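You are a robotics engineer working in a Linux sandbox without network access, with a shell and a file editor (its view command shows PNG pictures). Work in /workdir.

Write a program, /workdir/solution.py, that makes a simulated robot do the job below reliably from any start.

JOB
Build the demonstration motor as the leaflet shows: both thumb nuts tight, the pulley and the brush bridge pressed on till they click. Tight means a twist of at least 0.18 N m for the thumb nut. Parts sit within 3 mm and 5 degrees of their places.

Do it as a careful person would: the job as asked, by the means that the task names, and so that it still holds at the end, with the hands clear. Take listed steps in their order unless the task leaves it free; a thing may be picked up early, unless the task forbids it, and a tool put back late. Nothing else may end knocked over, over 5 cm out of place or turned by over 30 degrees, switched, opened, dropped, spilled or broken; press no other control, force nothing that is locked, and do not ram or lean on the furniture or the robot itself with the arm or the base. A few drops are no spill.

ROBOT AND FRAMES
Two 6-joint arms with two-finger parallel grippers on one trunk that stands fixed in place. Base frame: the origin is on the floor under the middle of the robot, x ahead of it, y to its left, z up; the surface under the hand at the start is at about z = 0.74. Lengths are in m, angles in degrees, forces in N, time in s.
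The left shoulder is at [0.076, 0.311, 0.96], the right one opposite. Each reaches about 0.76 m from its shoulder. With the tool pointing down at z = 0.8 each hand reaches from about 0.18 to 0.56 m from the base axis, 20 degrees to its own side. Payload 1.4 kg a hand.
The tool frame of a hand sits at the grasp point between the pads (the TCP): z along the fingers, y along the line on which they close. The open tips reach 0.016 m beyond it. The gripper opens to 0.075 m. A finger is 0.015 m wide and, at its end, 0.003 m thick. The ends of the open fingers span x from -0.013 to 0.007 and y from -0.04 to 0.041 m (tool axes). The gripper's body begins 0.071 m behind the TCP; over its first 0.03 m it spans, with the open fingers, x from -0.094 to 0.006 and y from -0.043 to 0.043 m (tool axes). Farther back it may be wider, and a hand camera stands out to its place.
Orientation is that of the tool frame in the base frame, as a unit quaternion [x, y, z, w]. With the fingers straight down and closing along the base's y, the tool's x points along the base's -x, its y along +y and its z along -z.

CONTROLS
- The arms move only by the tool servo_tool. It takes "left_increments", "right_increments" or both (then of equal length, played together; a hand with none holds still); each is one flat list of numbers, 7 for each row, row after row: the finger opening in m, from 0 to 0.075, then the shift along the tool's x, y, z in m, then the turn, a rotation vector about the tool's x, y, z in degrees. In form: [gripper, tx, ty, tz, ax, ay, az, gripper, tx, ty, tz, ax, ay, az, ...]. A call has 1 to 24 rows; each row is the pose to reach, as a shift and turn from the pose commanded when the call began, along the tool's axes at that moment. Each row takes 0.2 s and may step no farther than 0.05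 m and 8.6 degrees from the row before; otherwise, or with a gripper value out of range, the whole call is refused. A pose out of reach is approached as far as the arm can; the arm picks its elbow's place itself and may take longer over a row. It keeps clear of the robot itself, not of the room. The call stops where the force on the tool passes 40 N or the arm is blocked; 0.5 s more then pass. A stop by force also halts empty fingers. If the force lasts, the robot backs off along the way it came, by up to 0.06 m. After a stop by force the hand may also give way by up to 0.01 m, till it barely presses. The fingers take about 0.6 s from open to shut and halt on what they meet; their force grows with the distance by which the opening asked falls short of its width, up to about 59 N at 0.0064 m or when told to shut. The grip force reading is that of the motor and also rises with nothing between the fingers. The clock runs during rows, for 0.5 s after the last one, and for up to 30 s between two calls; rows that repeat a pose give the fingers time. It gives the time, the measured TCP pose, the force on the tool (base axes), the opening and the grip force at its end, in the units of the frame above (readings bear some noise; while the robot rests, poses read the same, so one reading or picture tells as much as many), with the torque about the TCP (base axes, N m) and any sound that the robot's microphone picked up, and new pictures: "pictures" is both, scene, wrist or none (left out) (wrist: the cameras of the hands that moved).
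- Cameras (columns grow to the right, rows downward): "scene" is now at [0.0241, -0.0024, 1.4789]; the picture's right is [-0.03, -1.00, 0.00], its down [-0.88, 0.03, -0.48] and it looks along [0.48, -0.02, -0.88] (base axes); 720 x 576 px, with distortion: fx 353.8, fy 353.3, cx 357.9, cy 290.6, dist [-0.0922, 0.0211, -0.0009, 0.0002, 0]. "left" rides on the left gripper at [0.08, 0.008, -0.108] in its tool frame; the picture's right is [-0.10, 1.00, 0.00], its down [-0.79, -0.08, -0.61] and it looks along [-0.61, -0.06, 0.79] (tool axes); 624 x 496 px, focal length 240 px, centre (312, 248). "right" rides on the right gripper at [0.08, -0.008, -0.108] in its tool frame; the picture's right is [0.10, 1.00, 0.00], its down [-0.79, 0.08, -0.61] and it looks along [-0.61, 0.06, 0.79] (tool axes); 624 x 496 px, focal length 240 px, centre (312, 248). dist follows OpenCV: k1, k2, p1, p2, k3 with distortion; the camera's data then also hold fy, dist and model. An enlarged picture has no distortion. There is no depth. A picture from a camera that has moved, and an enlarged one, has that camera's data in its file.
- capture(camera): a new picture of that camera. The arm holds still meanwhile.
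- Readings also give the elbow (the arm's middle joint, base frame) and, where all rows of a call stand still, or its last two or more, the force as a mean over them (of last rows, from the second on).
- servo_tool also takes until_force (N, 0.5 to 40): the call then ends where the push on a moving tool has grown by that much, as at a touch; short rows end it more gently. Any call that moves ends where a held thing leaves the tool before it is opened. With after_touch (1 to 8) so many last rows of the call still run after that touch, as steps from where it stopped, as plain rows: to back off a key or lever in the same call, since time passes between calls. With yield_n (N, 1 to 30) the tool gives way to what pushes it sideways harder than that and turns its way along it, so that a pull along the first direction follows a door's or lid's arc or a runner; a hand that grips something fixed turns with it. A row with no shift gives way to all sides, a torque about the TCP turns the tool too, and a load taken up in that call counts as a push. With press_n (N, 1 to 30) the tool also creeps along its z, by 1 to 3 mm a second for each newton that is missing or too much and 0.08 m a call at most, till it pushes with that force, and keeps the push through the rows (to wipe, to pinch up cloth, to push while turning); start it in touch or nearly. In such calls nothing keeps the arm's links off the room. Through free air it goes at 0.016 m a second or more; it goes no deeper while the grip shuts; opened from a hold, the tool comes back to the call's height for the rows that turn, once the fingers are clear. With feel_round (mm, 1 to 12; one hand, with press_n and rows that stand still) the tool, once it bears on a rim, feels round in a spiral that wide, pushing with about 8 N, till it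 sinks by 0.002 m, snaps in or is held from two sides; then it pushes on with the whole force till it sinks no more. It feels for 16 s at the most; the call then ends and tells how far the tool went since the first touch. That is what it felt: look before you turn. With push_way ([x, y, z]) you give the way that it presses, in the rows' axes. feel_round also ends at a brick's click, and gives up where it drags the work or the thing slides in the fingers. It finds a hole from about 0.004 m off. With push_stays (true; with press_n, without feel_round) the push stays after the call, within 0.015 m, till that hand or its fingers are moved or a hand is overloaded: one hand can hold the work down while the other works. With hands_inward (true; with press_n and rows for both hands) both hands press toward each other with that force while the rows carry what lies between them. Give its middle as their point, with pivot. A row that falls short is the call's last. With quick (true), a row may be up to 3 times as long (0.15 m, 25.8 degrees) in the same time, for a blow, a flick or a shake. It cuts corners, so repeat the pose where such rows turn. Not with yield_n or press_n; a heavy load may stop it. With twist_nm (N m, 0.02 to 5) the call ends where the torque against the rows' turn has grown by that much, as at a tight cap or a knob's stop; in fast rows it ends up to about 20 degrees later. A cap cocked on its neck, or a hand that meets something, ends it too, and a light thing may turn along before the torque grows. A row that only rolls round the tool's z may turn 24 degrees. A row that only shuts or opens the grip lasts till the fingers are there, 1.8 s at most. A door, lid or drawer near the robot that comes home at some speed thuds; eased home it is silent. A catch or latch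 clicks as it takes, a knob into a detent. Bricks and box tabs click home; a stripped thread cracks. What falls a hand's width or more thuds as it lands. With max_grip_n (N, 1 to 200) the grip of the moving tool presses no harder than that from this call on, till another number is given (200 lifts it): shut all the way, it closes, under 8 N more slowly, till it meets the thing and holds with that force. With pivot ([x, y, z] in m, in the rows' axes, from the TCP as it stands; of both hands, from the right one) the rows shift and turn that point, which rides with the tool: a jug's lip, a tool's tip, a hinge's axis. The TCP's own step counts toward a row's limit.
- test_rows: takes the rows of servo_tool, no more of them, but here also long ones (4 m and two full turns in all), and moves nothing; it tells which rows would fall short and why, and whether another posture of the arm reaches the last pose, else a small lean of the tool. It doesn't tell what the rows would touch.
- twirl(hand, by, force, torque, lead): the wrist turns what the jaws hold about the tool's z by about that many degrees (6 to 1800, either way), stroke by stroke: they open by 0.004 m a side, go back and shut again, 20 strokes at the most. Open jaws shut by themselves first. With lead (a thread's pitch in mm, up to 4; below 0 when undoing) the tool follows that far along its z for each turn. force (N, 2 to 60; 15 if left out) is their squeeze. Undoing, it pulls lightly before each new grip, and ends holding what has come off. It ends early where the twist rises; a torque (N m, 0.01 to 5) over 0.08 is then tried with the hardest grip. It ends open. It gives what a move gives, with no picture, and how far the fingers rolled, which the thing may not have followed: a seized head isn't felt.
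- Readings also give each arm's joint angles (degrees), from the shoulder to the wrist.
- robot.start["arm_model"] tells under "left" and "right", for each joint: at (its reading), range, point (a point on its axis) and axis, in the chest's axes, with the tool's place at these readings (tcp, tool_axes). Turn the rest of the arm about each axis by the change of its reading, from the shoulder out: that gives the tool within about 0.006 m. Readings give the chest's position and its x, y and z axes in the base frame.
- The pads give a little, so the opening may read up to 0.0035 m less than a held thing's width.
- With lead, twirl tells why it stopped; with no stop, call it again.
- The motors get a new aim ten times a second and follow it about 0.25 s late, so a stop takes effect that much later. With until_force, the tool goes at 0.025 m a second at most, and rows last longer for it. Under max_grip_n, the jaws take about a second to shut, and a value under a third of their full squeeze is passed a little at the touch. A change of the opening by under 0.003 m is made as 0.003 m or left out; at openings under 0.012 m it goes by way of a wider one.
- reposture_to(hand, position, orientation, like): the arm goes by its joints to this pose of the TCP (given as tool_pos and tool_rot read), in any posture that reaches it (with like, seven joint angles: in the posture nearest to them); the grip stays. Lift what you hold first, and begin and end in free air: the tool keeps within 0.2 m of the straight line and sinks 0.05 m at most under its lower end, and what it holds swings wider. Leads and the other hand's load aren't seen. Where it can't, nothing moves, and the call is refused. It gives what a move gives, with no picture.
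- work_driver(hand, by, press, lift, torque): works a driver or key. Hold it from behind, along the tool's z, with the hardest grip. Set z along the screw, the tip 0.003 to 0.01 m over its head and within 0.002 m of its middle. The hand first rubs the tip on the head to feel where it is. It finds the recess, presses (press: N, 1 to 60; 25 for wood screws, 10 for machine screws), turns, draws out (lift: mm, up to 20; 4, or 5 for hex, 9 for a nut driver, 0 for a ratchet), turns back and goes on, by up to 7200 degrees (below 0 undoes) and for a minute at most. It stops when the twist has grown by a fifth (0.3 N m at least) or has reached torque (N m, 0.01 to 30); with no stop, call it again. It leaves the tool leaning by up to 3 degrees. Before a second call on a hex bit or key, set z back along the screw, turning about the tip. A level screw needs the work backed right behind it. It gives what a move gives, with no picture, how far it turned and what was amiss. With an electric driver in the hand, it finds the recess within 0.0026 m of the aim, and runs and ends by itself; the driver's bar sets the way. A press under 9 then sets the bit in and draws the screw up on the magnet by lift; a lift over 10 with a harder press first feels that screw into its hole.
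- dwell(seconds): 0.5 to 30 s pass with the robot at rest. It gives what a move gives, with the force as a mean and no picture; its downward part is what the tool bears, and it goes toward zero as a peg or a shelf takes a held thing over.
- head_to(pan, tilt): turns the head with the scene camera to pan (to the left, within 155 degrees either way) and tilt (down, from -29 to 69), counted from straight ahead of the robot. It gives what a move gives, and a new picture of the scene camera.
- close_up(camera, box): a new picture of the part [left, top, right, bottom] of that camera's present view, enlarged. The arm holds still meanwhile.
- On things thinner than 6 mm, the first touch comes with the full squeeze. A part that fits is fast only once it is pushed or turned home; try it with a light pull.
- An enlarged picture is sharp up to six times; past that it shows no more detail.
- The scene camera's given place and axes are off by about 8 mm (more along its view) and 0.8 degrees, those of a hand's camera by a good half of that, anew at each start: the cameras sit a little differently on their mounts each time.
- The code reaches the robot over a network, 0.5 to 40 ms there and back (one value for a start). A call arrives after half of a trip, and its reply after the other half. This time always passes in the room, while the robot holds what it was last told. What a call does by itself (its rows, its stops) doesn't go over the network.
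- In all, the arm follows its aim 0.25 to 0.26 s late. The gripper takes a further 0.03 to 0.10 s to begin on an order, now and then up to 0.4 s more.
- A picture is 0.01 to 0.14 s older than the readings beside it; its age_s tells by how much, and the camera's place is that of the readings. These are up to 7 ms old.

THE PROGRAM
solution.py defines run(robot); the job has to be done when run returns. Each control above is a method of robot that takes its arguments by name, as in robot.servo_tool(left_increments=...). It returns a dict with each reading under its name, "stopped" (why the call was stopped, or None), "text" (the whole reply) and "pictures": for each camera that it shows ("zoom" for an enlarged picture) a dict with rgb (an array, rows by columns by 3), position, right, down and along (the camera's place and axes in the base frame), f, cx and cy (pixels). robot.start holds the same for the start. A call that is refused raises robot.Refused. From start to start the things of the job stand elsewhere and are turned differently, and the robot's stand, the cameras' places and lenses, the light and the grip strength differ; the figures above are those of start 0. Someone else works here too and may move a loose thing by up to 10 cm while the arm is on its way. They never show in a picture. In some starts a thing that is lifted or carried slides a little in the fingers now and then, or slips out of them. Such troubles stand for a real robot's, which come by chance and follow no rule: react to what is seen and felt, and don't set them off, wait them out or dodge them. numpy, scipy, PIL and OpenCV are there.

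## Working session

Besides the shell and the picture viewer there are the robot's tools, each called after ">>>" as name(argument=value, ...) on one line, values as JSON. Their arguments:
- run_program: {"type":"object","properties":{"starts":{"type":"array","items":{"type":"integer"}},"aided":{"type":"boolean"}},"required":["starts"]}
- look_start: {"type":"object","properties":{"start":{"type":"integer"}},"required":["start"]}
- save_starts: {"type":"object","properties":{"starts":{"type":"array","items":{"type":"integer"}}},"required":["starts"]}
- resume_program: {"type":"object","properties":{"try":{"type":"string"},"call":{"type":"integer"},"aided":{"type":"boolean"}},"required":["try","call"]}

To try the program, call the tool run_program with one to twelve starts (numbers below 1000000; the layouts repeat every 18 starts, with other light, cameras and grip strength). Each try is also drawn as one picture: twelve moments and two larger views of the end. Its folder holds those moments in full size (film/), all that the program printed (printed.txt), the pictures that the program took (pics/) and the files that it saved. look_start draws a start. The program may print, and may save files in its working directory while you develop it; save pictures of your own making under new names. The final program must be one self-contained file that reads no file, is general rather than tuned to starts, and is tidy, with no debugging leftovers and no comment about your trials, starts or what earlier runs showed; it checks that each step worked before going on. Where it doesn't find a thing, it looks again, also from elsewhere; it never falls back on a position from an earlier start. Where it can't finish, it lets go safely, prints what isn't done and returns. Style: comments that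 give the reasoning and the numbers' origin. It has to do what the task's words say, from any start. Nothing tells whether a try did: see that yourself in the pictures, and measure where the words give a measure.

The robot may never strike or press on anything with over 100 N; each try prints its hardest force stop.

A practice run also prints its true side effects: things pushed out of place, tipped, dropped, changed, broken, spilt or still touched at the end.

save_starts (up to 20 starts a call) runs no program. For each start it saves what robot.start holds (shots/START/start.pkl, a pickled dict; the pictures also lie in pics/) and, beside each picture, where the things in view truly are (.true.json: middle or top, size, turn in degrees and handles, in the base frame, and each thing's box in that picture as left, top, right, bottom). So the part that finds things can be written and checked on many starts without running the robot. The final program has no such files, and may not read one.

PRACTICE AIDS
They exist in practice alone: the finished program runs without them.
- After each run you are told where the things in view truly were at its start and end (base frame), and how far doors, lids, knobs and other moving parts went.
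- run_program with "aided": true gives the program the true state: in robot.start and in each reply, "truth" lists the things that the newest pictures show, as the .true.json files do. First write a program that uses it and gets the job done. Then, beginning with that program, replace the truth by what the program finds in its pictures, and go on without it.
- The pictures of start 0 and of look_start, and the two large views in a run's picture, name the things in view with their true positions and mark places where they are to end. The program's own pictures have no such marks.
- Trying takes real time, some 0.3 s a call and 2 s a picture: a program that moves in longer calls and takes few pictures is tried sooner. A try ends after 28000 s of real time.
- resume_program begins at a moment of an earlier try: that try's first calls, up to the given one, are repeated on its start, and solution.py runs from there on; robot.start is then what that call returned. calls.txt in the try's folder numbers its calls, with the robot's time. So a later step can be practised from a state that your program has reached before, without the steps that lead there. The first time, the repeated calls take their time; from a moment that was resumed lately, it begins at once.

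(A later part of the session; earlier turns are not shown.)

```bash
cd /workdir && cat exp/k.py exp/x.py exp/e9.py exp/e10.py exp/mont.py; ls runs | tail -30; ls shots
```

```text
import time, pickle, os
np.set_printoptions(precision=3, suppress=True, linewidth=200)
LOG=open('log.txt','w')
def log(*a): print(*a,file=LOG,flush=True)
def six(T): return np.r_[T[:3,3]*1000,np.degrees(rotvec(T))].round(2)
def keep(v,tag,extra=None):
    cv2.imwrite(tag+'.png',v.rgb[:,:,::-1]); pickle.dump(dict(f=v.f,cx=v.c[0]+.5,cy=v.c[1]+.5,position=v.T[:3,3],right=v.T[:3,0],down=v.T[:3,1],along=v.T[:3,2],r=extra),open(tag+'.pkl','wb'))
def down(p,yaw=0,tilt=0): return pose(p)@rot('z',yaw)@DOWN@rot('y',tilt)
def short(r,h): return '|'.join(l for l in r['text'].split('\n') if not any(l.startswith(k) for k in ('chest','head',('left' if h=='right' else 'right'),h+'_elbow',h+'_tool_rot',h+'_joint')))
REC=[]
_send=Arm.send
def _send2(s,commands,**how):
    q0=s.q.copy(); r=_send(s,commands,**how); REC.append((s.hand,q0,np.array(commands[-1]),s.q.copy(),np.r_[s.reply[s.hand+'_ft_force'],s.reply[s.hand+'_torque']],len(commands),bool(r) or 'press_n' in how,s.load is not None)); return r
Arm.send=_send2
def saverec(): pickle.dump(REC,open('rec.pkl','wb'))
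NOTE=[0]
def note(tag,view,things,*a):
    NOTE[0]+=1; name='n%03d_%s'%(NOTE[0],tag); log(name,*a); keep(view,name,dict(things=[T for _,T in things],white=view.white,name=a[0]))
    im=np.ascontiguousarray((255*(view.rgb[:,:,::-1]/255.)**0.7).astype(np.uint8))
    for sh,T in things[:1]:
        if T is not None:
            for u in in_sight(sh,T,view,things[1:])[1]: cv2.circle(im,tuple(int(x) for x in u*16),14,(0,255,0),-1,cv2.LINE_AA,4)
    cv2.imwrite(name+'.jpg',im)
class Counted:
    def __init__(s,robot): s.r=robot; s.start=robot.start; s.n=0; s.Refused=robot.Refused
    def __getattr__(s,k):
        def f(**a):
            s.n+=1; return getattr(s.r,k)(**a)
        return f
def checkpoint(c,tag):
    w=c.world; S=dict(levelled=c.levelled,white=c.white,scene=c.scene,table=w.table,boards=[(b.high,T) for b,T in w.boards],cradle=w.cradle and w.cradle[1],leaflet=w.leaflet and (w.leaflet[0].__dict__,w.leaflet[1]),base=w.base.T,
      parts=[(p.T,p.seat and SEATS.index(p.seat)) for p in w.parts],arms=[dict(errors=a.errors,opening=a.opening,lead=a.lead,command=a.command,strained=a.strained,white=a.white) for a in c.arms])
    pickle.dump(S,open(f'cp_{tag}.pkl','wb')); log('CHECKPOINT',tag,'call',c.robot.n); saverec()
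def restore(c,path):
    S=pickle.load(open(path,'rb')); w=c.world; c.levelled,c.white,c.scene,w.table,w.base.T=S['levelled'],S['white'],S['scene'],S['table'],S['base']
    for h,T in S['boards']: b=Shape(10); b.box(-h[0]/MM,h[0]/MM,-h[1]/MM,h[1]/MM,0,6); w.boards.append((b.done(),T))
    if S['cradle'] is not None: w.cradle=CRADLE,S['cradle']
    if S['leaflet']: b=Shape(); b.__dict__=S['leaflet'][0]; w.leaflet=b,S['leaflet'][1]
    for p,(T,i) in zip(w.parts,S['parts']): p.T=T; p.seat=None if i is None else SEATS[i]
    for a,d in zip(c.arms,S['arms']): a.__dict__.update(d)
def drag(c,N):
    arm=c.arms[1]; B=c.world.base.T; opts=[]
    for yaw in (0,180):
        for tilt in range(-40,21,5):
            G=B@pose((0.012,0,0.003))@rot('z',yaw)@DOWN@rot('y',tilt)@pose((0,0,-0.016))
            if arm.reaches(G,5) and arm.reaches(shifted(G,(0,0,0.08)),3) and arm.reaches(N@inv(B)@G,5): opts.append((min(c.room(arm,G,0.066),0.002)-abs(tilt+10)*1e-5,yaw,tilt,G))
    _,yaw,tilt,G=max(opts,key=lambda o:o[0])
    arm.grip(0.066); c.travel(arm,shifted(G,(0,0,0.08))); arm.move(shifted(G,(0,0,0.02))); arm.settle(shifted(G,(0,0,0.02)))
    arm.move(G,0.03); arm.grip(0.0); rel=inv(B)@arm.T
    for k in range(14):
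        now=arm.T@inv(rel); d=(N-now)[:3,3]*(1,1,0); a=wrap(yaw_of(N)-yaw_of(now)); size=np.hypot(np.linalg.norm(d),0.09*np.radians(a))
        log('drag',k,d*1000,round(a,1),six(now)[2],np.degrees(np.arccos(now[2,2])).round(1),arm.force)
        if size<0.005: break
        t=min(1,0.02/size); goal=pose((*(now[:2,3]+t*d[:2]),PLATE))@rot('z',yaw_of(now)+t*a)
        f=4.5
        arm.move(goal@rel,0.04,learn=False,push=np.r_[f*d[:2]/size,5,0,0,f*0.09*0.09*np.radians(a)/size])
    arm.follow([arm.q]*2,learn=False); now=arm.T@inv(rel); arm.grip(0.066); c.world.move_base(now); arm.move(shifted(arm.T,(0,0,0.08)),learn=False); c.park(arm)
    v=c.zoom(now[:3,3],0.15); F=fit(BASE.shape,c.world.base.T,[v],reach=0.01); log('dragged',F.support,six(inv(c.world.base.T)@F.T)); c.world.move_base(F.T)
def take(c,seat):
    best=None; t=time.process_time()
    for part in c.world.parts:
        if part.kind is seat.kind and not part.seat:
            for arm in c.arms:
                b=best_transfer(Site(c,arm,part,part.T),c.seat_site(arm,part,seat))
                if b and (best is None or b[0]>best[0][0]): best=b,arm,part
    (score,g0,g1),arm,part=best; log('PLAN',seat.name,arm.hand,'%.2f'%score,g0.hold.lean,g0.hold.width,g0.opening,g1.opening,'cpu %.1f'%(time.process_time()-t))
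    for a in c.arms:
        if a is not arm: c.park(a)
    c.pick(arm,part,g0); out=c.world.base.T[:3,:3]@seat.out
    c.travel(arm,shifted(g1.T@inv(g1.hold.G),seat.clear*out)@inv(arm.grasp))
    c.line_up(arm,seat,g1,seat.entry+0.005,1); G,out=c.line_up(arm,seat,g1,seat.entry+0.004)
    return arm,part,g1,G,out
def rep(arm,G,tag): log(tag,((arm.T-G)[:3,3]*1000).round(1),np.degrees(rotvec(arm.T@inv(G))).round(1),'F',arm.force,arm.reply[arm.hand+'_torque'],arm.width,arm.reply['stopped'],[l for l in arm.reply['text'].split('\n') if not l.startswith(('left','right','chest','head','time'))])
def simple(c,seat):
    arm,part,g,G,out=take(c,seat)
    for d in np.r_[np.arange(seat.entry-0.006,0.002,-0.012),-0.002]:
        arm.move(shifted(G,d*out),0.03,learn=False,bear=1.0*(d>0)); rep(arm,G,'in %.0f'%(d*1000))
    c.inspect(arm); c.release(arm,g.opening); part.seat=seat; c.world.move_base(c.world.base.T); keep(arm.look(),'after_%d'%SEATS.index(seat))
def run(robot):
    c=Handler(Counted(robot)); c.first_look()
    for arm in c.arms: c.calibrate(arm,4); c.park(arm)
    checkpoint(c,'cal'); B=c.world.base.T
    drag(c,pose((0.34,B[1,3],PLATE))@rot('z',yaw_of(B))); checkpoint(c,'drag')
    for i in range(5): simple(c,SEATS[i]); checkpoint(c,str(i))
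    c.park()
def run(robot):
    c=Handler(Counted(robot)); c.world.base.T=None; c.park(); rng=np.random.default_rng(int(abs(robot.start['right_tool_pos'][0])*1e4)); out=[]
    arm=c.arms[1]; B=np.array([0.2,0.65,0.35,0.3,0.35,0.28]); bias0=np.array([0,0.05,-0.35,0.05,0,0])
    for trial in range(24):
        mode=trial%4
        while True:
            T=down((rng.uniform(0.28,0.46),rng.uniform(-0.12,0.08),0.90),rng.uniform(-50,130),rng.choice([0,-15]))
            if arm.reaches(T,8) and arm.reaches(shifted(T,(0,0,-0.03)),8): break
        arm.send(arm.swing(arm.q,arm.joints_for(T))); bias=bias0.copy(); way=np.zeros(6); rows=[]
        for k in range(1,7):
            G=shifted(T,(0,0,-0.004*k)); q=arm.joints_for(G); q0=arm.q.copy(); d=q-q0
            if mode<2:
                n=(2,6)[mode]; mv=np.abs(d)>0.06; w=np.where(mv,np.sign(d),way); aim=np.where(mv,q+bias+w*B,arm.command); pre=np.where(mv,q0+bias+w*B*np.where(w==way,1,0.8),arm.command)
                arm.send([pre]*(mode>0)+[pre+(aim-pre)*(i+1)/n for i in range(n)]+[aim]); way=w; bias+=0.5*mv*np.clip(q-arm.q,-0.5,0.5)
            else:
                amp=(1.3,2.2)[mode-2]; n=8; ph=np.array([1,1,1,1,1,1])
                arm.send([q0+d*min(1,(i+1)/4)+bias+amp*B*ph*(-1)**i*min(1,(n-i)/5) for i in range(n)]+[q+bias]); bias+=0.5*np.clip(q-arm.q,-0.5,0.5)
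            e=(arm.T-G)[:3,3]*1000; r=unit((G[:3,3]-(0.06,-0.3,0))*(1,1,0)); rows.append(np.r_[e@r,e@np.cross(UP,r),e[2],arm.q-q,arm.command-arm.q,arm.q-q0,q])
        out.append((mode,np.array(rows)))
    pickle.dump(out,open('o.pkl','wb'))
import sys, glob
from PIL import Image, ImageDraw
def mont(files,out,cols=3,w=624):
    ims=[Image.open(f).convert('RGB') for f in files]
    ims=[i.resize((w,int(i.height*w/i.width)),Image.LANCZOS) if i.width!=w else i for i in ims]
    h=max(i.height for i in ims); W=Image.new('RGB',(w*min(cols,len(ims)),h*((len(ims)+cols-1)//cols)))
    for k,i in enumerate(ims):
        ImageDraw.Draw(i).text((3,3),files[k].split('/')[-1][:-4],fill=(255,255,0)); W.paste(i,(w*(k%cols),h*(k//cols)))
    W.save(out)
if __name__=='__main__': mont(sys.argv[4:],sys.argv[1],int(sys.argv[2]),int(sys.argv[3]))
004_start0
005_start1
005_start10
005_start11
005_start12
005_start2
005_start3
005_start4
005_start5
005_start6
005_start7
005_start8
005_start9
006_start13
007_start13
007_start14
007_start15
007_start16
007_start17
008_start0
008_start1
009_start0
009_start1
010_start0
010_start4
011_start2
012_start0
012_start4
013_start0
013_start1
0
1
10
11
12
13
14
15
16
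17
2
3
4
5
6
7
8
9
```

```bash
cd /workdir && ls runs/012_start0 | head -120; ls pics; cat exp/lay.py; cat exp/dev.py; sed 's/  */ /g' runs/012_start0/log.txt | cut -c1-200 | tail -70
```

```text
after_0.pkl
after_0.png
after_1.pkl
after_1.png
after_2.pkl
after_2.png
after_3.pkl
after_3.png
after_4.pkl
after_4.png
calls.txt
cp_0.pkl
cp_1.pkl
cp_2.pkl
cp_3.pkl
cp_4.pkl
cp_cal.pkl
cp_drag.pkl
film
film.png
log.txt
n001_sight.jpg
n001_sight.pkl
n001_sight.png
n002_held.jpg
n002_held.pkl
n002_held.png
n003_held.jpg
n003_held.pkl
n003_held.png
n004_base.jpg
n004_base.pkl
n004_base.png
n005_held.jpg
n005_held.pkl
n005_held.png
n006_base.jpg
n006_base.pkl
n006_base.png
n007_held.jpg
n007_held.pkl
n007_held.png
n008_base.jpg
n008_base.pkl
n008_base.png
n009_held.jpg
n009_held.pkl
n009_held.png
n010_base.jpg
n010_base.pkl
n010_base.png
n011_held.jpg
n011_held.pkl
n011_held.png
n012_sight.jpg
n012_sight.pkl
n012_sight.png
n013_held.jpg
n013_held.pkl
n013_held.png
n014_held.jpg
n014_held.pkl
n014_held.png
n015_base.jpg
n015_base.pkl
n015_base.png
n016_held.jpg
n016_held.pkl
n016_held.png
n017_base.jpg
n017_base.pkl
n017_base.png
n018_held.jpg
n018_held.pkl
n018_held.png
n019_sight.jpg
n019_sight.pkl
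n019_sight.png
n020_held.jpg
n020_held.pkl
n020_held.png
n021_held.jpg
n021_held.pkl
n021_held.png
n022_base.jpg
n022_base.pkl
n022_base.png
n023_held.jpg
n023_held.pkl
n023_held.png
n024_base.jpg
n024_base.pkl
n024_base.png
n025_held.jpg
n025_held.pkl
n025_held.png
n026_base.jpg
n026_base.pkl
n026_base.png
n027_held.jpg
n027_held.pkl
n027_held.png
n028_sight.jpg
n028_sight.pkl
n028_sight.png
n029_held.jpg
n029_held.pkl
n029_held.png
n030_held.jpg
n030_held.pkl
n030_held.png
n031_base.jpg
n031_base.pkl
n031_base.png
n032_held.jpg
n032_held.pkl
n032_held.png
n033_base.jpg
n033_base.pkl
n033_base.png
exec(open('/workdir/exp/dev.py').read())
ims=[]
for s in range(18):
    p='runs/004_start0' if s==0 else f'runs/005_start{s}' if s<13 else f'runs/007_start{s}'
    tr=pickle.load(open(p+'/scene.pkl','rb'))['r']['truth']
    im=np.full((260,520,3),255,np.uint8); px=lambda P:np.c_[260-P[:,1]*430,260-(P[:,0]-0.15)*430].astype(np.int32)
    for t in sorted(tr,key=lambda t:'board' not in t['name']):
        sx,sy,sz=t['size']; n=t['name']
        if n=='armature': sx,sy=0.044,0.185
        if n in('armature board','bearing board'): pass
        if t['tilt']>45 and n!='armature': sx=sy=max(sy,sz)*0.8
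        P=apply(pose(t['centre'])@rot('z',t['yaw']),[(a*sx/2,b*sy/2,0) for a,b in((1,1),(-1,1),(-1,-1),(1,-1))])
        col={'motor base':(170,170,170),'bearing board':(180,230,180),'armature board':(190,230,250),'red magnet':(0,0,255),'blue magnet':(255,0,0),'bearing post':(0,0,0),'bearing bar':(120,120,120),'thumb nut':(0,130,170),'pulley':(0,220,255),'brush bridge':(20,60,130),'armature':(40,100,220)}.get(n,(255,0,255))
        cv2.fillPoly(im,[px(P)],col)
        if n=='motor base':
            a=px(apply(pose(t['centre'])@rot('z',t['yaw']),[(0,0,0),(0.11,0,0)])); cv2.arrowedLine(im,tuple(a[0]),tuple(a[1]),(0,0,0),2); B=t
    for y in (-0.3,0.3): cv2.circle(im,tuple(px(np.array([[0.06,y]]))[0]),int(0.5*430),(200,0,200),1)
    cv2.putText(im,f"{s}: {B['centre'][:2]} {B['yaw']}",(3,14),0,0.5,(0,0,0),1); cv2.rectangle(im,(0,0),(519,259),(0,0,0),1); ims.append(im)
sheet(ims,'/tmp/a.png',3)
import glob, pickle, time, sys, os
log=note=lambda *a:None
for _f in sorted(glob.glob('/workdir/src/*.py')): exec(compile(open(_f).read(),_f,'exec'))
np.set_printoptions(precision=4,suppress=True,linewidth=170)
def load(tag):
    d=pickle.load(open(tag+'.pkl','rb')); d['rgb']=cv2.imread(tag+'.png')[:,:,::-1].copy(); v=View(d); v.r=d.get('r'); v.tag=tag; return v
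def draw(v,things,others=(),z=1,img=None,col=(0,255,0)):
    im=cv2.resize(v.rgb[:,:,::-1],None,fx=z,fy=z,interpolation=cv2.INTER_CUBIC) if img is None else img
    im=np.ascontiguousarray(im)
    for sh,T in things:
        for u in in_sight(sh,T,v,[t for t in things if t[1] is not T]+list(others))[1]:
            if np.abs(u).max()<5000: cv2.circle(im,tuple(int(x) for x in ((u+0.5)*z-0.5)*16),12,col,-1,cv2.LINE_AA,4)
    return im
def sheet(ims,out,cols=3,w=None):
    if w: ims=[cv2.resize(i,(w,int(i.shape[0]*w/i.shape[1])),interpolation=cv2.INTER_AREA) for i in ims]
    h=max(i.shape[0] for i in ims); w=max(i.shape[1] for i in ims); cols=min(cols,len(ims))
    W=np.zeros((h*((len(ims)+cols-1)//cols),w*cols,3),np.uint8)
    for k,i in enumerate(ims): W[h*(k//cols):h*(k//cols)+i.shape[0],w*(k%cols):w*(k%cols)+i.shape[1]]=i
    cv2.imwrite(out,W)
def pnp(v,P,uv):
    K=np.array([[v.f,0,v.c[0]],[0,v.f,v.c[1]],[0,0,1]])
    ok,r,t=cv2.solvePnP(np.array(P,float)*MM,np.array(uv,float),K,None,flags=cv2.SOLVEPNP_SQPNP)
    r,t=cv2.solvePnPRefineLM(np.array(P,float)*MM,np.array(uv,float),K,None,r,t)
    return v.T@pose(t.ravel(),turn(r.ravel()))
def tri(obs):
    A=np.zeros((3,3)); b=np.zeros(3)
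    for v,T,uv in obs:
        o=apply(inv(T),v.eye); d=unit(T[:3,:3].T@v.ray(uv)); M=np.eye(3)-np.outer(d,d); A+=M; b+=M@o
    return np.linalg.solve(A,b)/MM
def onplane(v,T,uv,axis,val):
    o=apply(inv(T),v.eye); d=T[:3,:3].T@v.ray(uv); return (o+d*(val*MM-o[axis])/d[axis])/MM
def calib(builder,params,free,obs,iters=6,reach=0.002,verbose=True):
    """obs: list of [views,T,others]"""
    params=dict(params)
    for it in range(iters):
        sh=builder(**params); alts=[builder(**{**params,k:params[k]+0.01}) for k in free]
        Hs=np.eye(len(free))*0.5; gs=np.zeros(len(free)); sup=[]
        rr=reach*(0.6**min(it,3))
        for o in obs:
            views,T,others=o[:3]
            F=fit(sh,T,views,others,reach=max(rr,0.001),prior=o[3] if len(o)>3 else None); T=o[1]=F.T; sup.append(F.support)
            n6=6+len(free); H=np.zeros((n6,n6)); g=np.zeros(n6); H[:6,:6]=np.diag([1e3]*3+[10]*3)
            if len(o)>3: H[:6,:6]=np.diag(1/(np.array(o[3][1])*np.r_[1,1,1,[np.pi/180]*3])**2)
            for v in views:
                P,uv,n,keep=in_sight(sh,T,v,others)
                if len(P)<5: continue
                r=max(3,rr*v.f/np.linalg.norm(T[:3,3]-v.eye))
                off,sure=steps_across(v,uv,n,r); sg=max(0.7,r*0.3)
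                w=sure*np.exp(-0.5*(off/sg)**2); w/=w.sum(1,keepdims=True)+0.15
                X=(P-v.eye)@v.T[:3,:3]; d=(np.c_[n,-(n*X[:,:2]).sum(1)/X[:,2]]*(v.f/X[:,2:]))@v.T[:3,:3].T
                cols=[]
                for a in alts:
                    if len(a.P)!=len(sh.P): cols.append(np.zeros(len(P))); continue
                    P2,_,k2=outline(a,T,v.eye); full=np.full((len(a.P),3),np.nan); full[k2]=P2
                    cols.append(np.nan_to_num(((full[keep]-P)*d).sum(1)/0.01))
                J=np.c_[d,np.cross(P-T[:3,3],d),np.array(cols).T]
                H+=(J.T*w.sum(1))@J/sg**2; g+=J.T@(w*off).sum(1)/sg**2
            K=np.linalg.solve(H[:6,:6],H[:6,6:]); Hs+=H[6:,6:]-H[6:,:6]@K; gs+=g[6:]-K.T@g[:6]
        x=np.linalg.solve(Hs,gs)
        for k,dx in zip(free,x): params[k]+=float(np.clip(1.3*dx,-1,1))
        if verbose and (it==iters-1): print(it,'sup %.2f'%np.mean(sup),' '.join(f'{k}={params[k]:.2f}' for k in free))
    return params
def truthpose(t):
    return pose(t['centre'])@rot('z',t['yaw'])
import inspect
defaults=lambda f:{k:float(p.default) for k,p in inspect.signature(f).parameters.items()}
def tpics(name,starts=range(1,13)):
    for s in starts:
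        tr=[t for t in pickle.load(open(f'/workdir/runs/005_start{s}/scene.pkl','rb'))['r']['truth']]
        for i,t in enumerate(tr):
            if t['name']==name: yield s,t,load(f'/workdir/runs/005_start{s}/t{i}')
tool=lambda r,h: pose(r[h+'_tool_pos'],Rotation.from_quat(r[h+'_tool_rot']).as_matrix())
def reframe(v,T,white=None): 
    w=View({'rgb':v.rgb,'f':v.f,'cx':v.c[0]+.5,'cy':v.c[1]+.5},T,white); w.r=v.r; return w
def six(T): return np.r_[T[:3,3]*1000,np.degrees(rotvec(T))]
KIND={'bearing post':POST,'bearing bar':BAR,'thumb nut':NUT,'pulley':PULLEY,'armature':ARMATURE,'red magnet':RED,'blue magnet':BLUE,'brush bridge':BRIDGE}
def sdir(s): return f'/workdir/runs/005_start{s}/' if s<13 else f'/workdir/runs/007_start{s}/'
def truths(s): return pickle.load(open(sdir(s)+'scene.pkl','rb'))['r']['truth']
def cropdraw(v,kind,T,size=130,col=(0,255,0),others=()):
    c=v.around(apply(T,kind.middle),kind.radius*1.25,kind.radius*2.5/size); c.rgb=c.rgb.astype(np.uint8); im=np.ascontiguousarray(c.rgb[:,:,::-1])
    im=(255*(im/255.)**0.75).astype(np.uint8)
    for u in in_sight(kind.shape,T,c,others)[1][::2]: cv2.circle(im,tuple(int(x) for x in u*16),9,col,-1,cv2.LINE_AA,4)
    return cv2.resize(im,(size,size))
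n017_base 0.89 346 [-0.97 1.13 0.02 0.39 0.31 -0.33]
line post 1.3 [ 0.44 -0.34 76.17 0.23 -0.05 -0.05]
in 67 [ 2.3 -2.7 71.6] [-0.3 -0.4 -0.2] F [ 1.3 -1.9 1.6] [-0.01, 0.02, 0.0] 0.0515 None []
in 55 [ 3.5 -0.9 70.9] [-0.5 -0.8 0.1] F [ 0.6 -1.2 8.5] [0.16, 0.08, 0.04] 0.0515 None []
in 43 [ 1.4 -3. 70.1] [-0.8 -1. -0.2] F [-0.9 -0.6 12.6] [0.28, 0.15, 0.01] 0.0515 None []
in 31 [ 2.7 -1.1 69.9] [-1.2 -1.6 -0.1] F [-1.8 1. 14.5] [0.33, 0.15, 0.05] 0.0515 None []
in 19 [ 2.7 -1.2 69.4] [-1.3 -1.8 -0.1] F [-2.1 1.7 18.8] [0.38, 0.23, 0.06] 0.0515 None []
in 7 [ 1.7 -2.8 68.8] [-1.5 -2.1 -0.6] F [-4.1 2.5 22.1] [0.45, 0.28, 0.07] 0.0515 None []
in -2 [ 3.1 -1.6 68.6] [-1.8 -2.3 -0.4] F [-4.4 3.2 24.8] [0.53, 0.28, 0.12] 0.0515 None []
n018_held post 0.74 [-0.14 -0.02 0.15 0.03 0.2 0.01]
CHECKPOINT 1 call 140
PLAN armature right 2.29 -105 0.0444 0.0604 0.0604 cpu 0.3
n019_sight armature 0.90 [-0.77 -0.01 -0.24] [-1.4 -0.2 -1.4]
pick right armature lean -105 w 43.7/44.4 [ 0.43 -0.42 1.33 0.24 -0.14 0.08]
lift [-0.3 -0.2 -5.1] [-0.11 1.35 0.94 0.66 -0.43 -0.09] None
n020_held armature 0.84 [ 0.15 -0.03 -1.47 0.01 0.07 -0.11]
n021_held armature 0.82 [-0.16 0.01 0.29 -0.07 -0.08 -0.1 ]
n022_base 0.89 350 [ 0.24 0.87 0.53 0.47 -0.13 0.2 ]
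line armature 16.5 [-39.74 -0.12 -6.06 0.26 1.38 -1.01]
left 1.9
n023_held armature 0.83 [ 0.19 -0.07 -0.38 0.03 0.09 0.11]
n024_base 0.85 359 [ 0.72 -0.89 1.08 0.43 -0.22 -0.11]
line armature 4.3 [-12.21 1.41 -1.51 -0.5 0.03 -0.01]
left 1.5
n025_held armature 0.83 [ 0.01 -0. 0.03 0.04 0.01 -0. ]
n026_base 0.86 363 [ 0.67 -1.48 0.87 0.28 -0.26 -0.18]
line armature 1.5 [-13.03 0.36 0.08 0.18 -0.51 -0.27]
in -2 [-2.4 -0.8 5.5] [0.1 0.4 0.1] F [-0.2 1.2 1.4] [-0.06, 0.08, -0.01] 0.0433 None []
n027_held armature 0.83 [ 0.27 -0.05 0.75 -0.05 1.06 -0.21]
CHECKPOINT 2 call 172
PLAN bar at the commutator end left 2.39 0 0.052000000000000005 0.068 0.068 cpu 0.1
n028_sight bar 0.91 [ 1.16 -0.87 0.17] [-2.5 0.2 -2.6]
pick left bar lean 0 w 51.5/52.0 [-0.9 1.15 0.4 -0.05 -0.13 -0.06]
lift [-0.9 -0.2 -0.4] [-0.25 0.84 0.75 -0.41 -0.45 -0.29] None
n029_held bar 0.85 [ 1.01 0.01 1.48 0.78 0.16 -0.06]
n030_held bar 0.83 [-0.1 -0.12 0.09 0.73 0.53 0.4 ]
n031_base 0.78 292 [-2.25 -1.96 0.79 0.12 0.51 -0.36]
line bar 9.0 [-2.07 2.91 37.06 -0.69 0.49 -0.16]
left 1.1
n032_held bar 0.86 [ 0.05 -0.01 0.03 0.3 0.35 0.2 ]
n033_base 0.80 262 [-2.23 -1.67 0.76 0.16 0.42 -0.44]
line bar 2.0 [-0.33 -0.7 23. -0.41 0.48 -0.02]
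left 1.1
n034_held bar 0.85 [-0.05 -0.02 0.1 -0.03 0.03 0.07]
n035_base 0.81 257 [-2.29 -2.19 1.98 -0.19 0.41 -0.45]
line bar 1.7 [ 0.14 -0.15 19.56 0.28 0.35 -0.09]
in 13 [-0.5 0.4 12.5] [ 0.1 -0. 0. ] F [ 0.6 -1.6 -0.5] [0.0, 0.01, -0.03] 0.0511 None []
in -2 [-0.2 -0.8 6.8] [-0.1 -0.1 -0.3] F [-0.3 0.2 5.1] [0.05, -0.05, 0.0] 0.0511 None []
n036_held bar 0.88 [-0.02 0.01 0.06 0.34 0.15 0.11]
CHECKPOINT 3 call 201
PLAN bar at the pulley end left 2.04 -15 0.052000000000000005 0.068 0.068 cpu 0.0
n037_sight bar 0.95 [ 0.8 -0.01 0.37] [-3. 2.6 -4.5]
pick left bar lean -15 w 51.1/52.0 [-0.2 0.14 0.37 0.08 -0.06 0.05]
lift [ 0.4 0.5 -0.5] [-0.15 0.99 0.72 -0.45 -0.18 -0.15] None
n038_held bar 0.92 [ 0.73 -0.02 3.45 0.46 0.29 0.02]
n039_held bar 0.84 [ 0.06 -0.02 -0.12 -0.06 1.41 0.01]
n040_base 0.89 186 [-1.24 1.05 -0.44 0.33 0.25 -0.52]
line bar 5.9 [ 0.53 0.15 37.46 -0.36 0.85 0.5 ]
left 3.0
n041_held bar 0.83 [-0.07 0.02 0.12 -0.05 -0.36 0.04]
n042_base 0.88 172 [-1.56 1.25 -0.38 0.32 0.3 -0.54]
line bar 3.9 [ 1.01 -1.37 25.3 -0.26 -0.72 -0.29]
left 1.1
n043_held bar 0.83 [ 0.05 0.01 -0.09 -0.01 0.18 -0.05]
n044_base 0.88 166 [-1.72 0.83 0.25 0.3 0.27 -0.48]
line bar 0.9 [-0.11 0.12 22.36 0.27 -0.12 -0.24]
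in 13 [ 2.5 -0.7 17.9] [-0.2 -0.5 0.3] F [ 1.2 -0.7 3.8] [0.1, 0.02, -0.01] 0.0511 None []
in -2 [ 1.3 -2. 17.4] [-0.5 -0.8 -0.2] F [ 0. -0.9 10.1] [0.18, 0.1, 0.05] 0.0511 None []
n045_held bar 0.83 [-0.03 -0.01 0.06 -0. -0.31 0.04]
CHECKPOINT 4 call 233
```

View /workdir/start0/pics/000_scene.png

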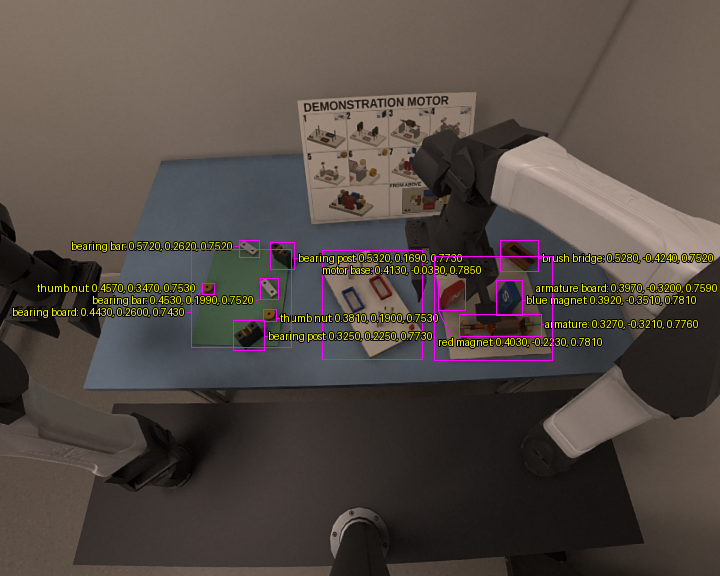

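```bash
cd /workdir && ls runs | head -20; ls runs/001* runs/002* runs/003* | head -80; python3 exp/mont.py /tmp/a.png 3 520 runs/012_start0/n023_held.jpg runs/012_start0/n026_base.jpg runs/012_start0/n027_held.png runs/012_start0/after_2.png runs/012_start4/after_2.png runs/012_start4/after_4.png
```

```text
002_start0
003_start0
003_start1
003_start2
003_start3
004_start0
005_start1
005_start10
005_start11
005_start12
005_start2
005_start3
005_start4
005_start5
005_start6
005_start7
005_start8
005_start9
006_start13
007_start13
runs/002_start0:
calls.txt
film
film.png
pics
printed.txt
solution.py

runs/003_start0:
calls.txt
film
film.png
pics
printed.txt
solution.py

runs/003_start1:
calls.txt
film
film.png
pics
printed.txt
solution.py

runs/003_start2:
calls.txt
film
film.png
pics
printed.txt
solution.py

runs/003_start3:
calls.txt
film
film.png
pics
printed.txt
solution.pyls: cannot access 'runs/001*': No such file or directory
```

View /tmp/a.png

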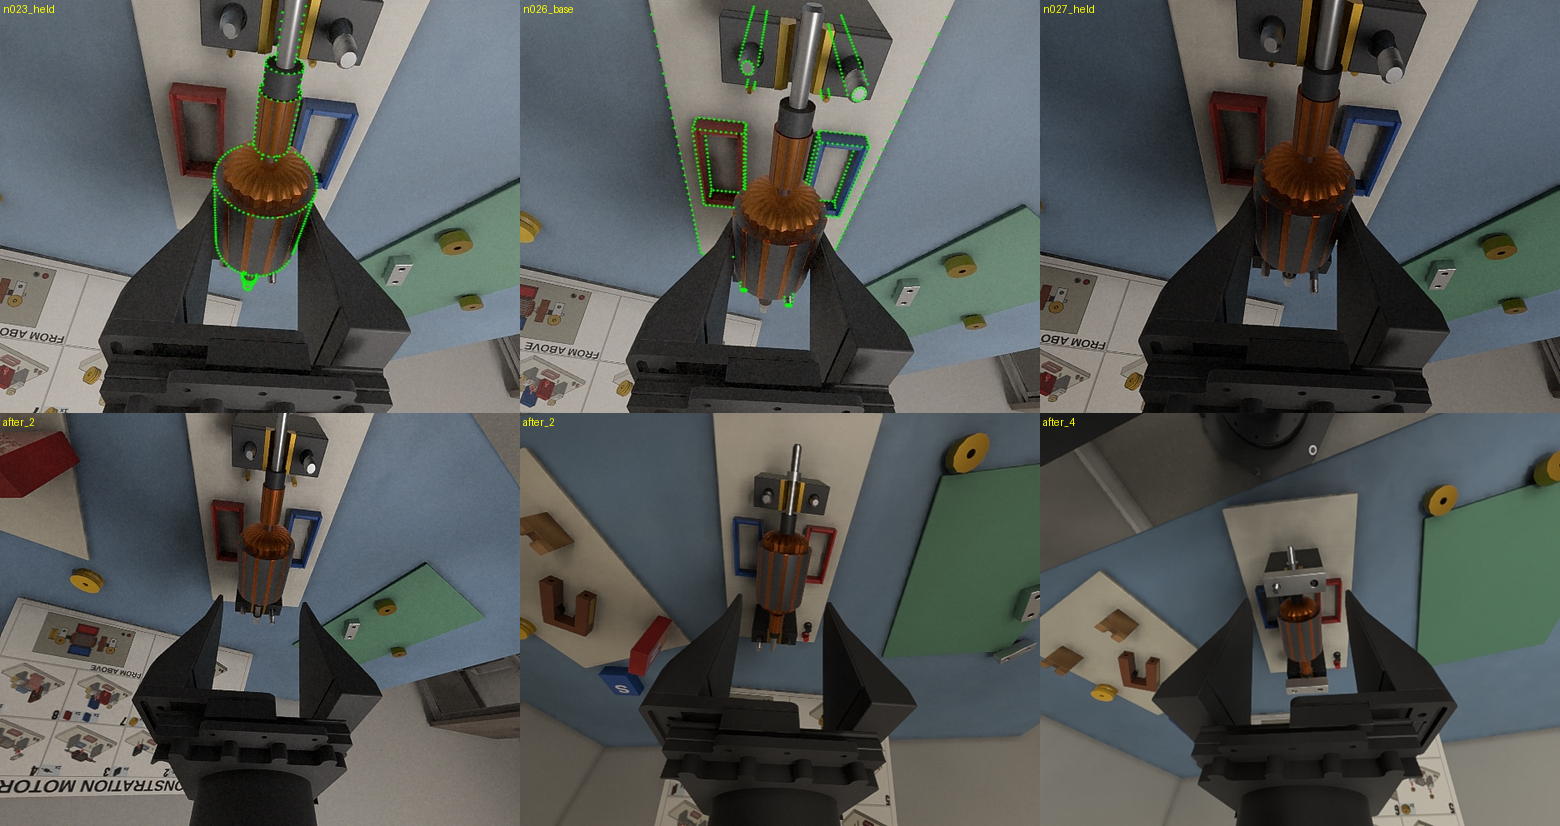

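```bash
cd /workdir && ls runs/002_start0/pics | head -40; cat runs/002_start0/solution.py | tail -30; tail -30 runs/012_start0/calls.txt | cut -c1-150
```

```text
000_left.json
000_left.png
000_right.json
000_right.png
000_scene.json
000_scene.png
001_scene.json
001_scene.png
002_zoom.json
002_zoom.png
003_zoom.json
003_zoom.png
004_zoom.json
004_zoom.png
005_zoom.json
005_zoom.png
006_zoom.json
006_zoom.png
007_zoom.json
007_zoom.png
008_zoom.json
008_zoom.png
009_zoom.json
009_zoom.png
import numpy as np, pickle
def run(robot):
    s = robot.start
    for k,v in s.items():
        if k!='pictures': print(k, repr(v))
    print([m for m in dir(robot) if not m.startswith('__')])
    # move right hand out to the right
    rows=[]
    for i in range(1,7):
        rows += [0.075, 0.01*i, -0.045*i, -0.01*i, 0,0,0]
    r = robot.servo_tool(right_increments=rows, pictures='scene')
    print({k:v for k,v in r.items() if k!='pictures'})
    for box in ([290,85,490,245],[300,105,390,177],[385,105,475,177],[300,145,390,217],[380,145,470,217],[315,245,435,365],[430,235,560,365],[185,235,305,355]):
        r = robot.close_up(camera='scene', box=box)
        print({k:v for k,v in r.items() if k!='pictures'}, {k:(v if k!='rgb' else v.shape) for k,v in r['pictures']['zoom'].items()})
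205 284.0 s servo_tool
206 285.0 s servo_tool
207 286.3 s servo_tool
208 287.2 s servo_tool
209 288.7 s servo_tool
210 290.4 s servo_tool
211 290.5 s close_up
212 295.9 s servo_tool
213 296.6 s servo_tool
214 296.7 s close_up
215 296.8 s close_up
216 297.8 s servo_tool
217 298.7 s servo_tool
218 299.7 s servo_tool
219 300.6 s servo_tool
220 300.6 s close_up
221 300.8 s close_up
222 301.8 s servo_tool
223 302.7 s servo_tool
224 303.7 s servo_tool
225 303.7 s close_up
226 303.8 s close_up
227 305.0 s servo_tool
228 306.6 s servo_tool
229 306.6 s close_up
230 307.4 s servo_tool
231 308.3 s servo_tool
232 309.9 s servo_tool
233 309.9 s capture
234 314.9 s servo_tool
```

```bash
cd /workdir && python3 exp/mont.py /tmp/a.png 2 720 runs/002_start0/pics/003_zoom.png runs/002_start0/pics/004_zoom.png runs/002_start0/pics/005_zoom.png runs/002_start0/pics/006_zoom.png; python3 exp/lay.py 2>&1 | tail -3; cp /tmp/a.png /tmp/lay.png; python3 exp/mont.py /tmp/a.png 2 720 runs/002_start0/pics/003_zoom.png runs/002_start0/pics/004_zoom.png runs/002_start0/pics/005_zoom.png runs/002_start0/pics/006_zoom.png
```

```text
(no output)
```

View /tmp/a.png

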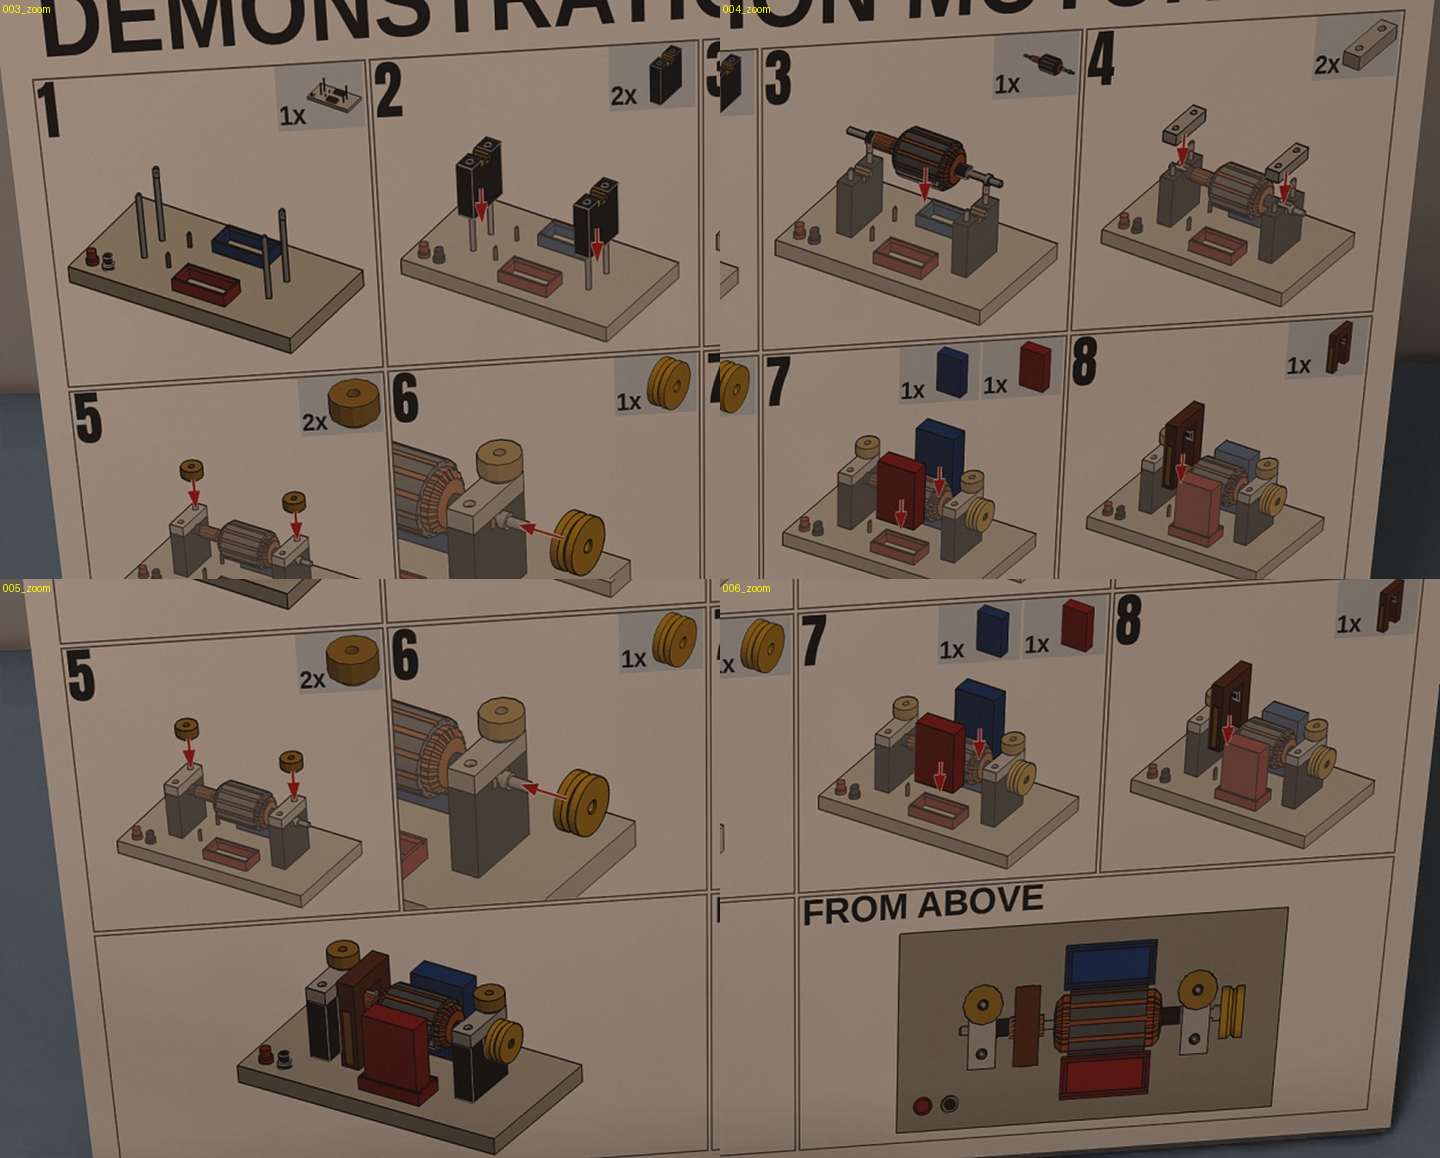

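View /tmp/lay.png

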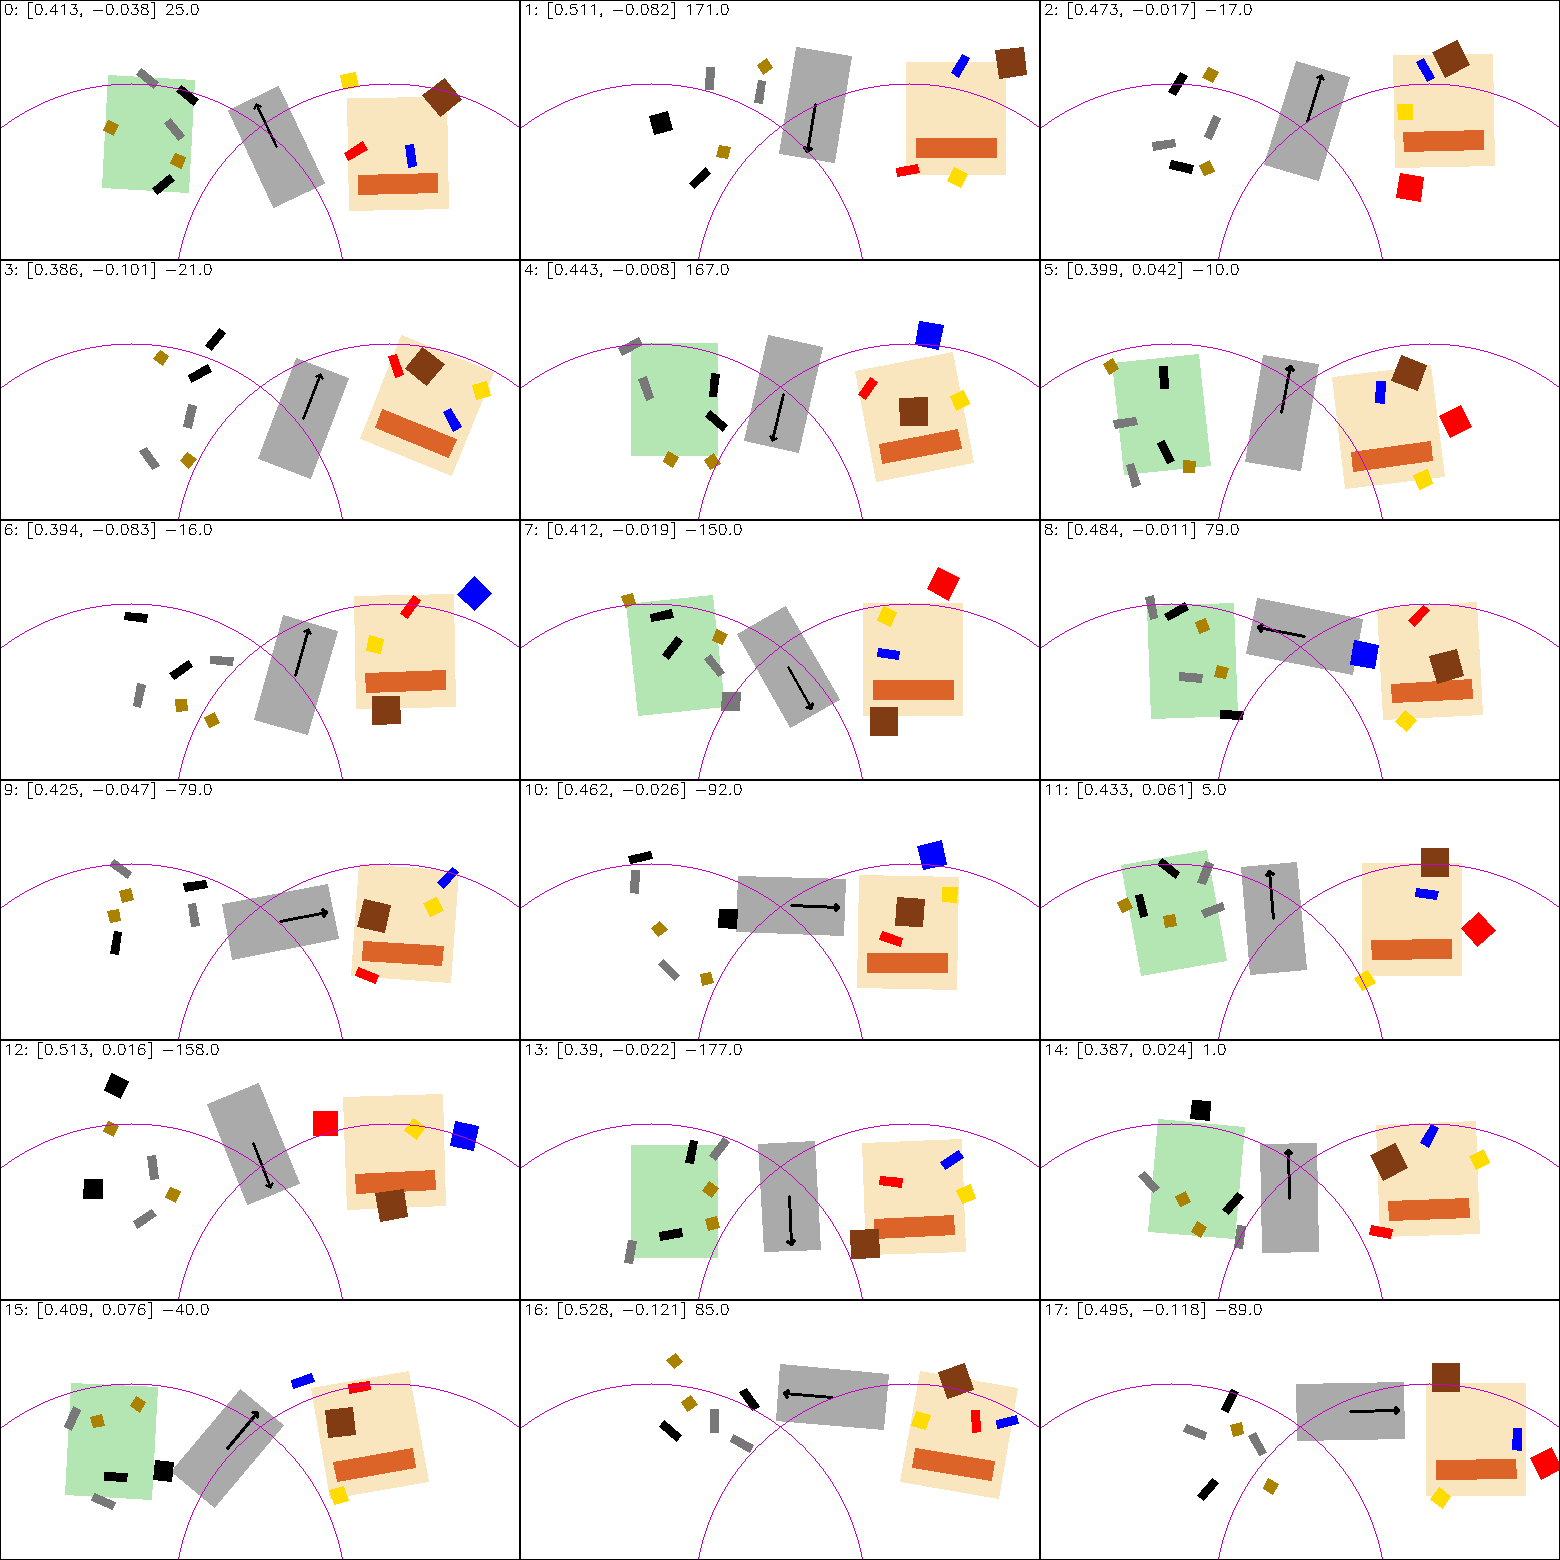

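```bash
cd /workdir && ls runs/012_start4/*held*.jpg | head -30; python3 exp/mont.py /tmp/a.png 3 624 runs/012_start0/n005_held.jpg runs/012_start0/n005_held.png runs/012_start0/n010_base.jpg runs/012_start4/n005_held.jpg runs/012_start4/n005_held.png runs/012_start0/n034_held.jpg
```

```text
runs/012_start4/n002_held.jpg
runs/012_start4/n003_held.jpg
runs/012_start4/n005_held.jpg
runs/012_start4/n007_held.jpg
runs/012_start4/n009_held.jpg
runs/012_start4/n010_held.jpg
runs/012_start4/n012_held.jpg
runs/012_start4/n014_held.jpg
runs/012_start4/n016_held.jpg
runs/012_start4/n017_held.jpg
runs/012_start4/n019_held.jpg
runs/012_start4/n021_held.jpg
runs/012_start4/n023_held.jpg
runs/012_start4/n025_held.jpg
runs/012_start4/n027_held.jpg
runs/012_start4/n028_held.jpg
runs/012_start4/n030_held.jpg
runs/012_start4/n032_held.jpg
runs/012_start4/n034_held.jpg
runs/012_start4/n035_held.jpg
runs/012_start4/n037_held.jpg
runs/012_start4/n039_held.jpg
runs/012_start4/n041_held.jpg
```

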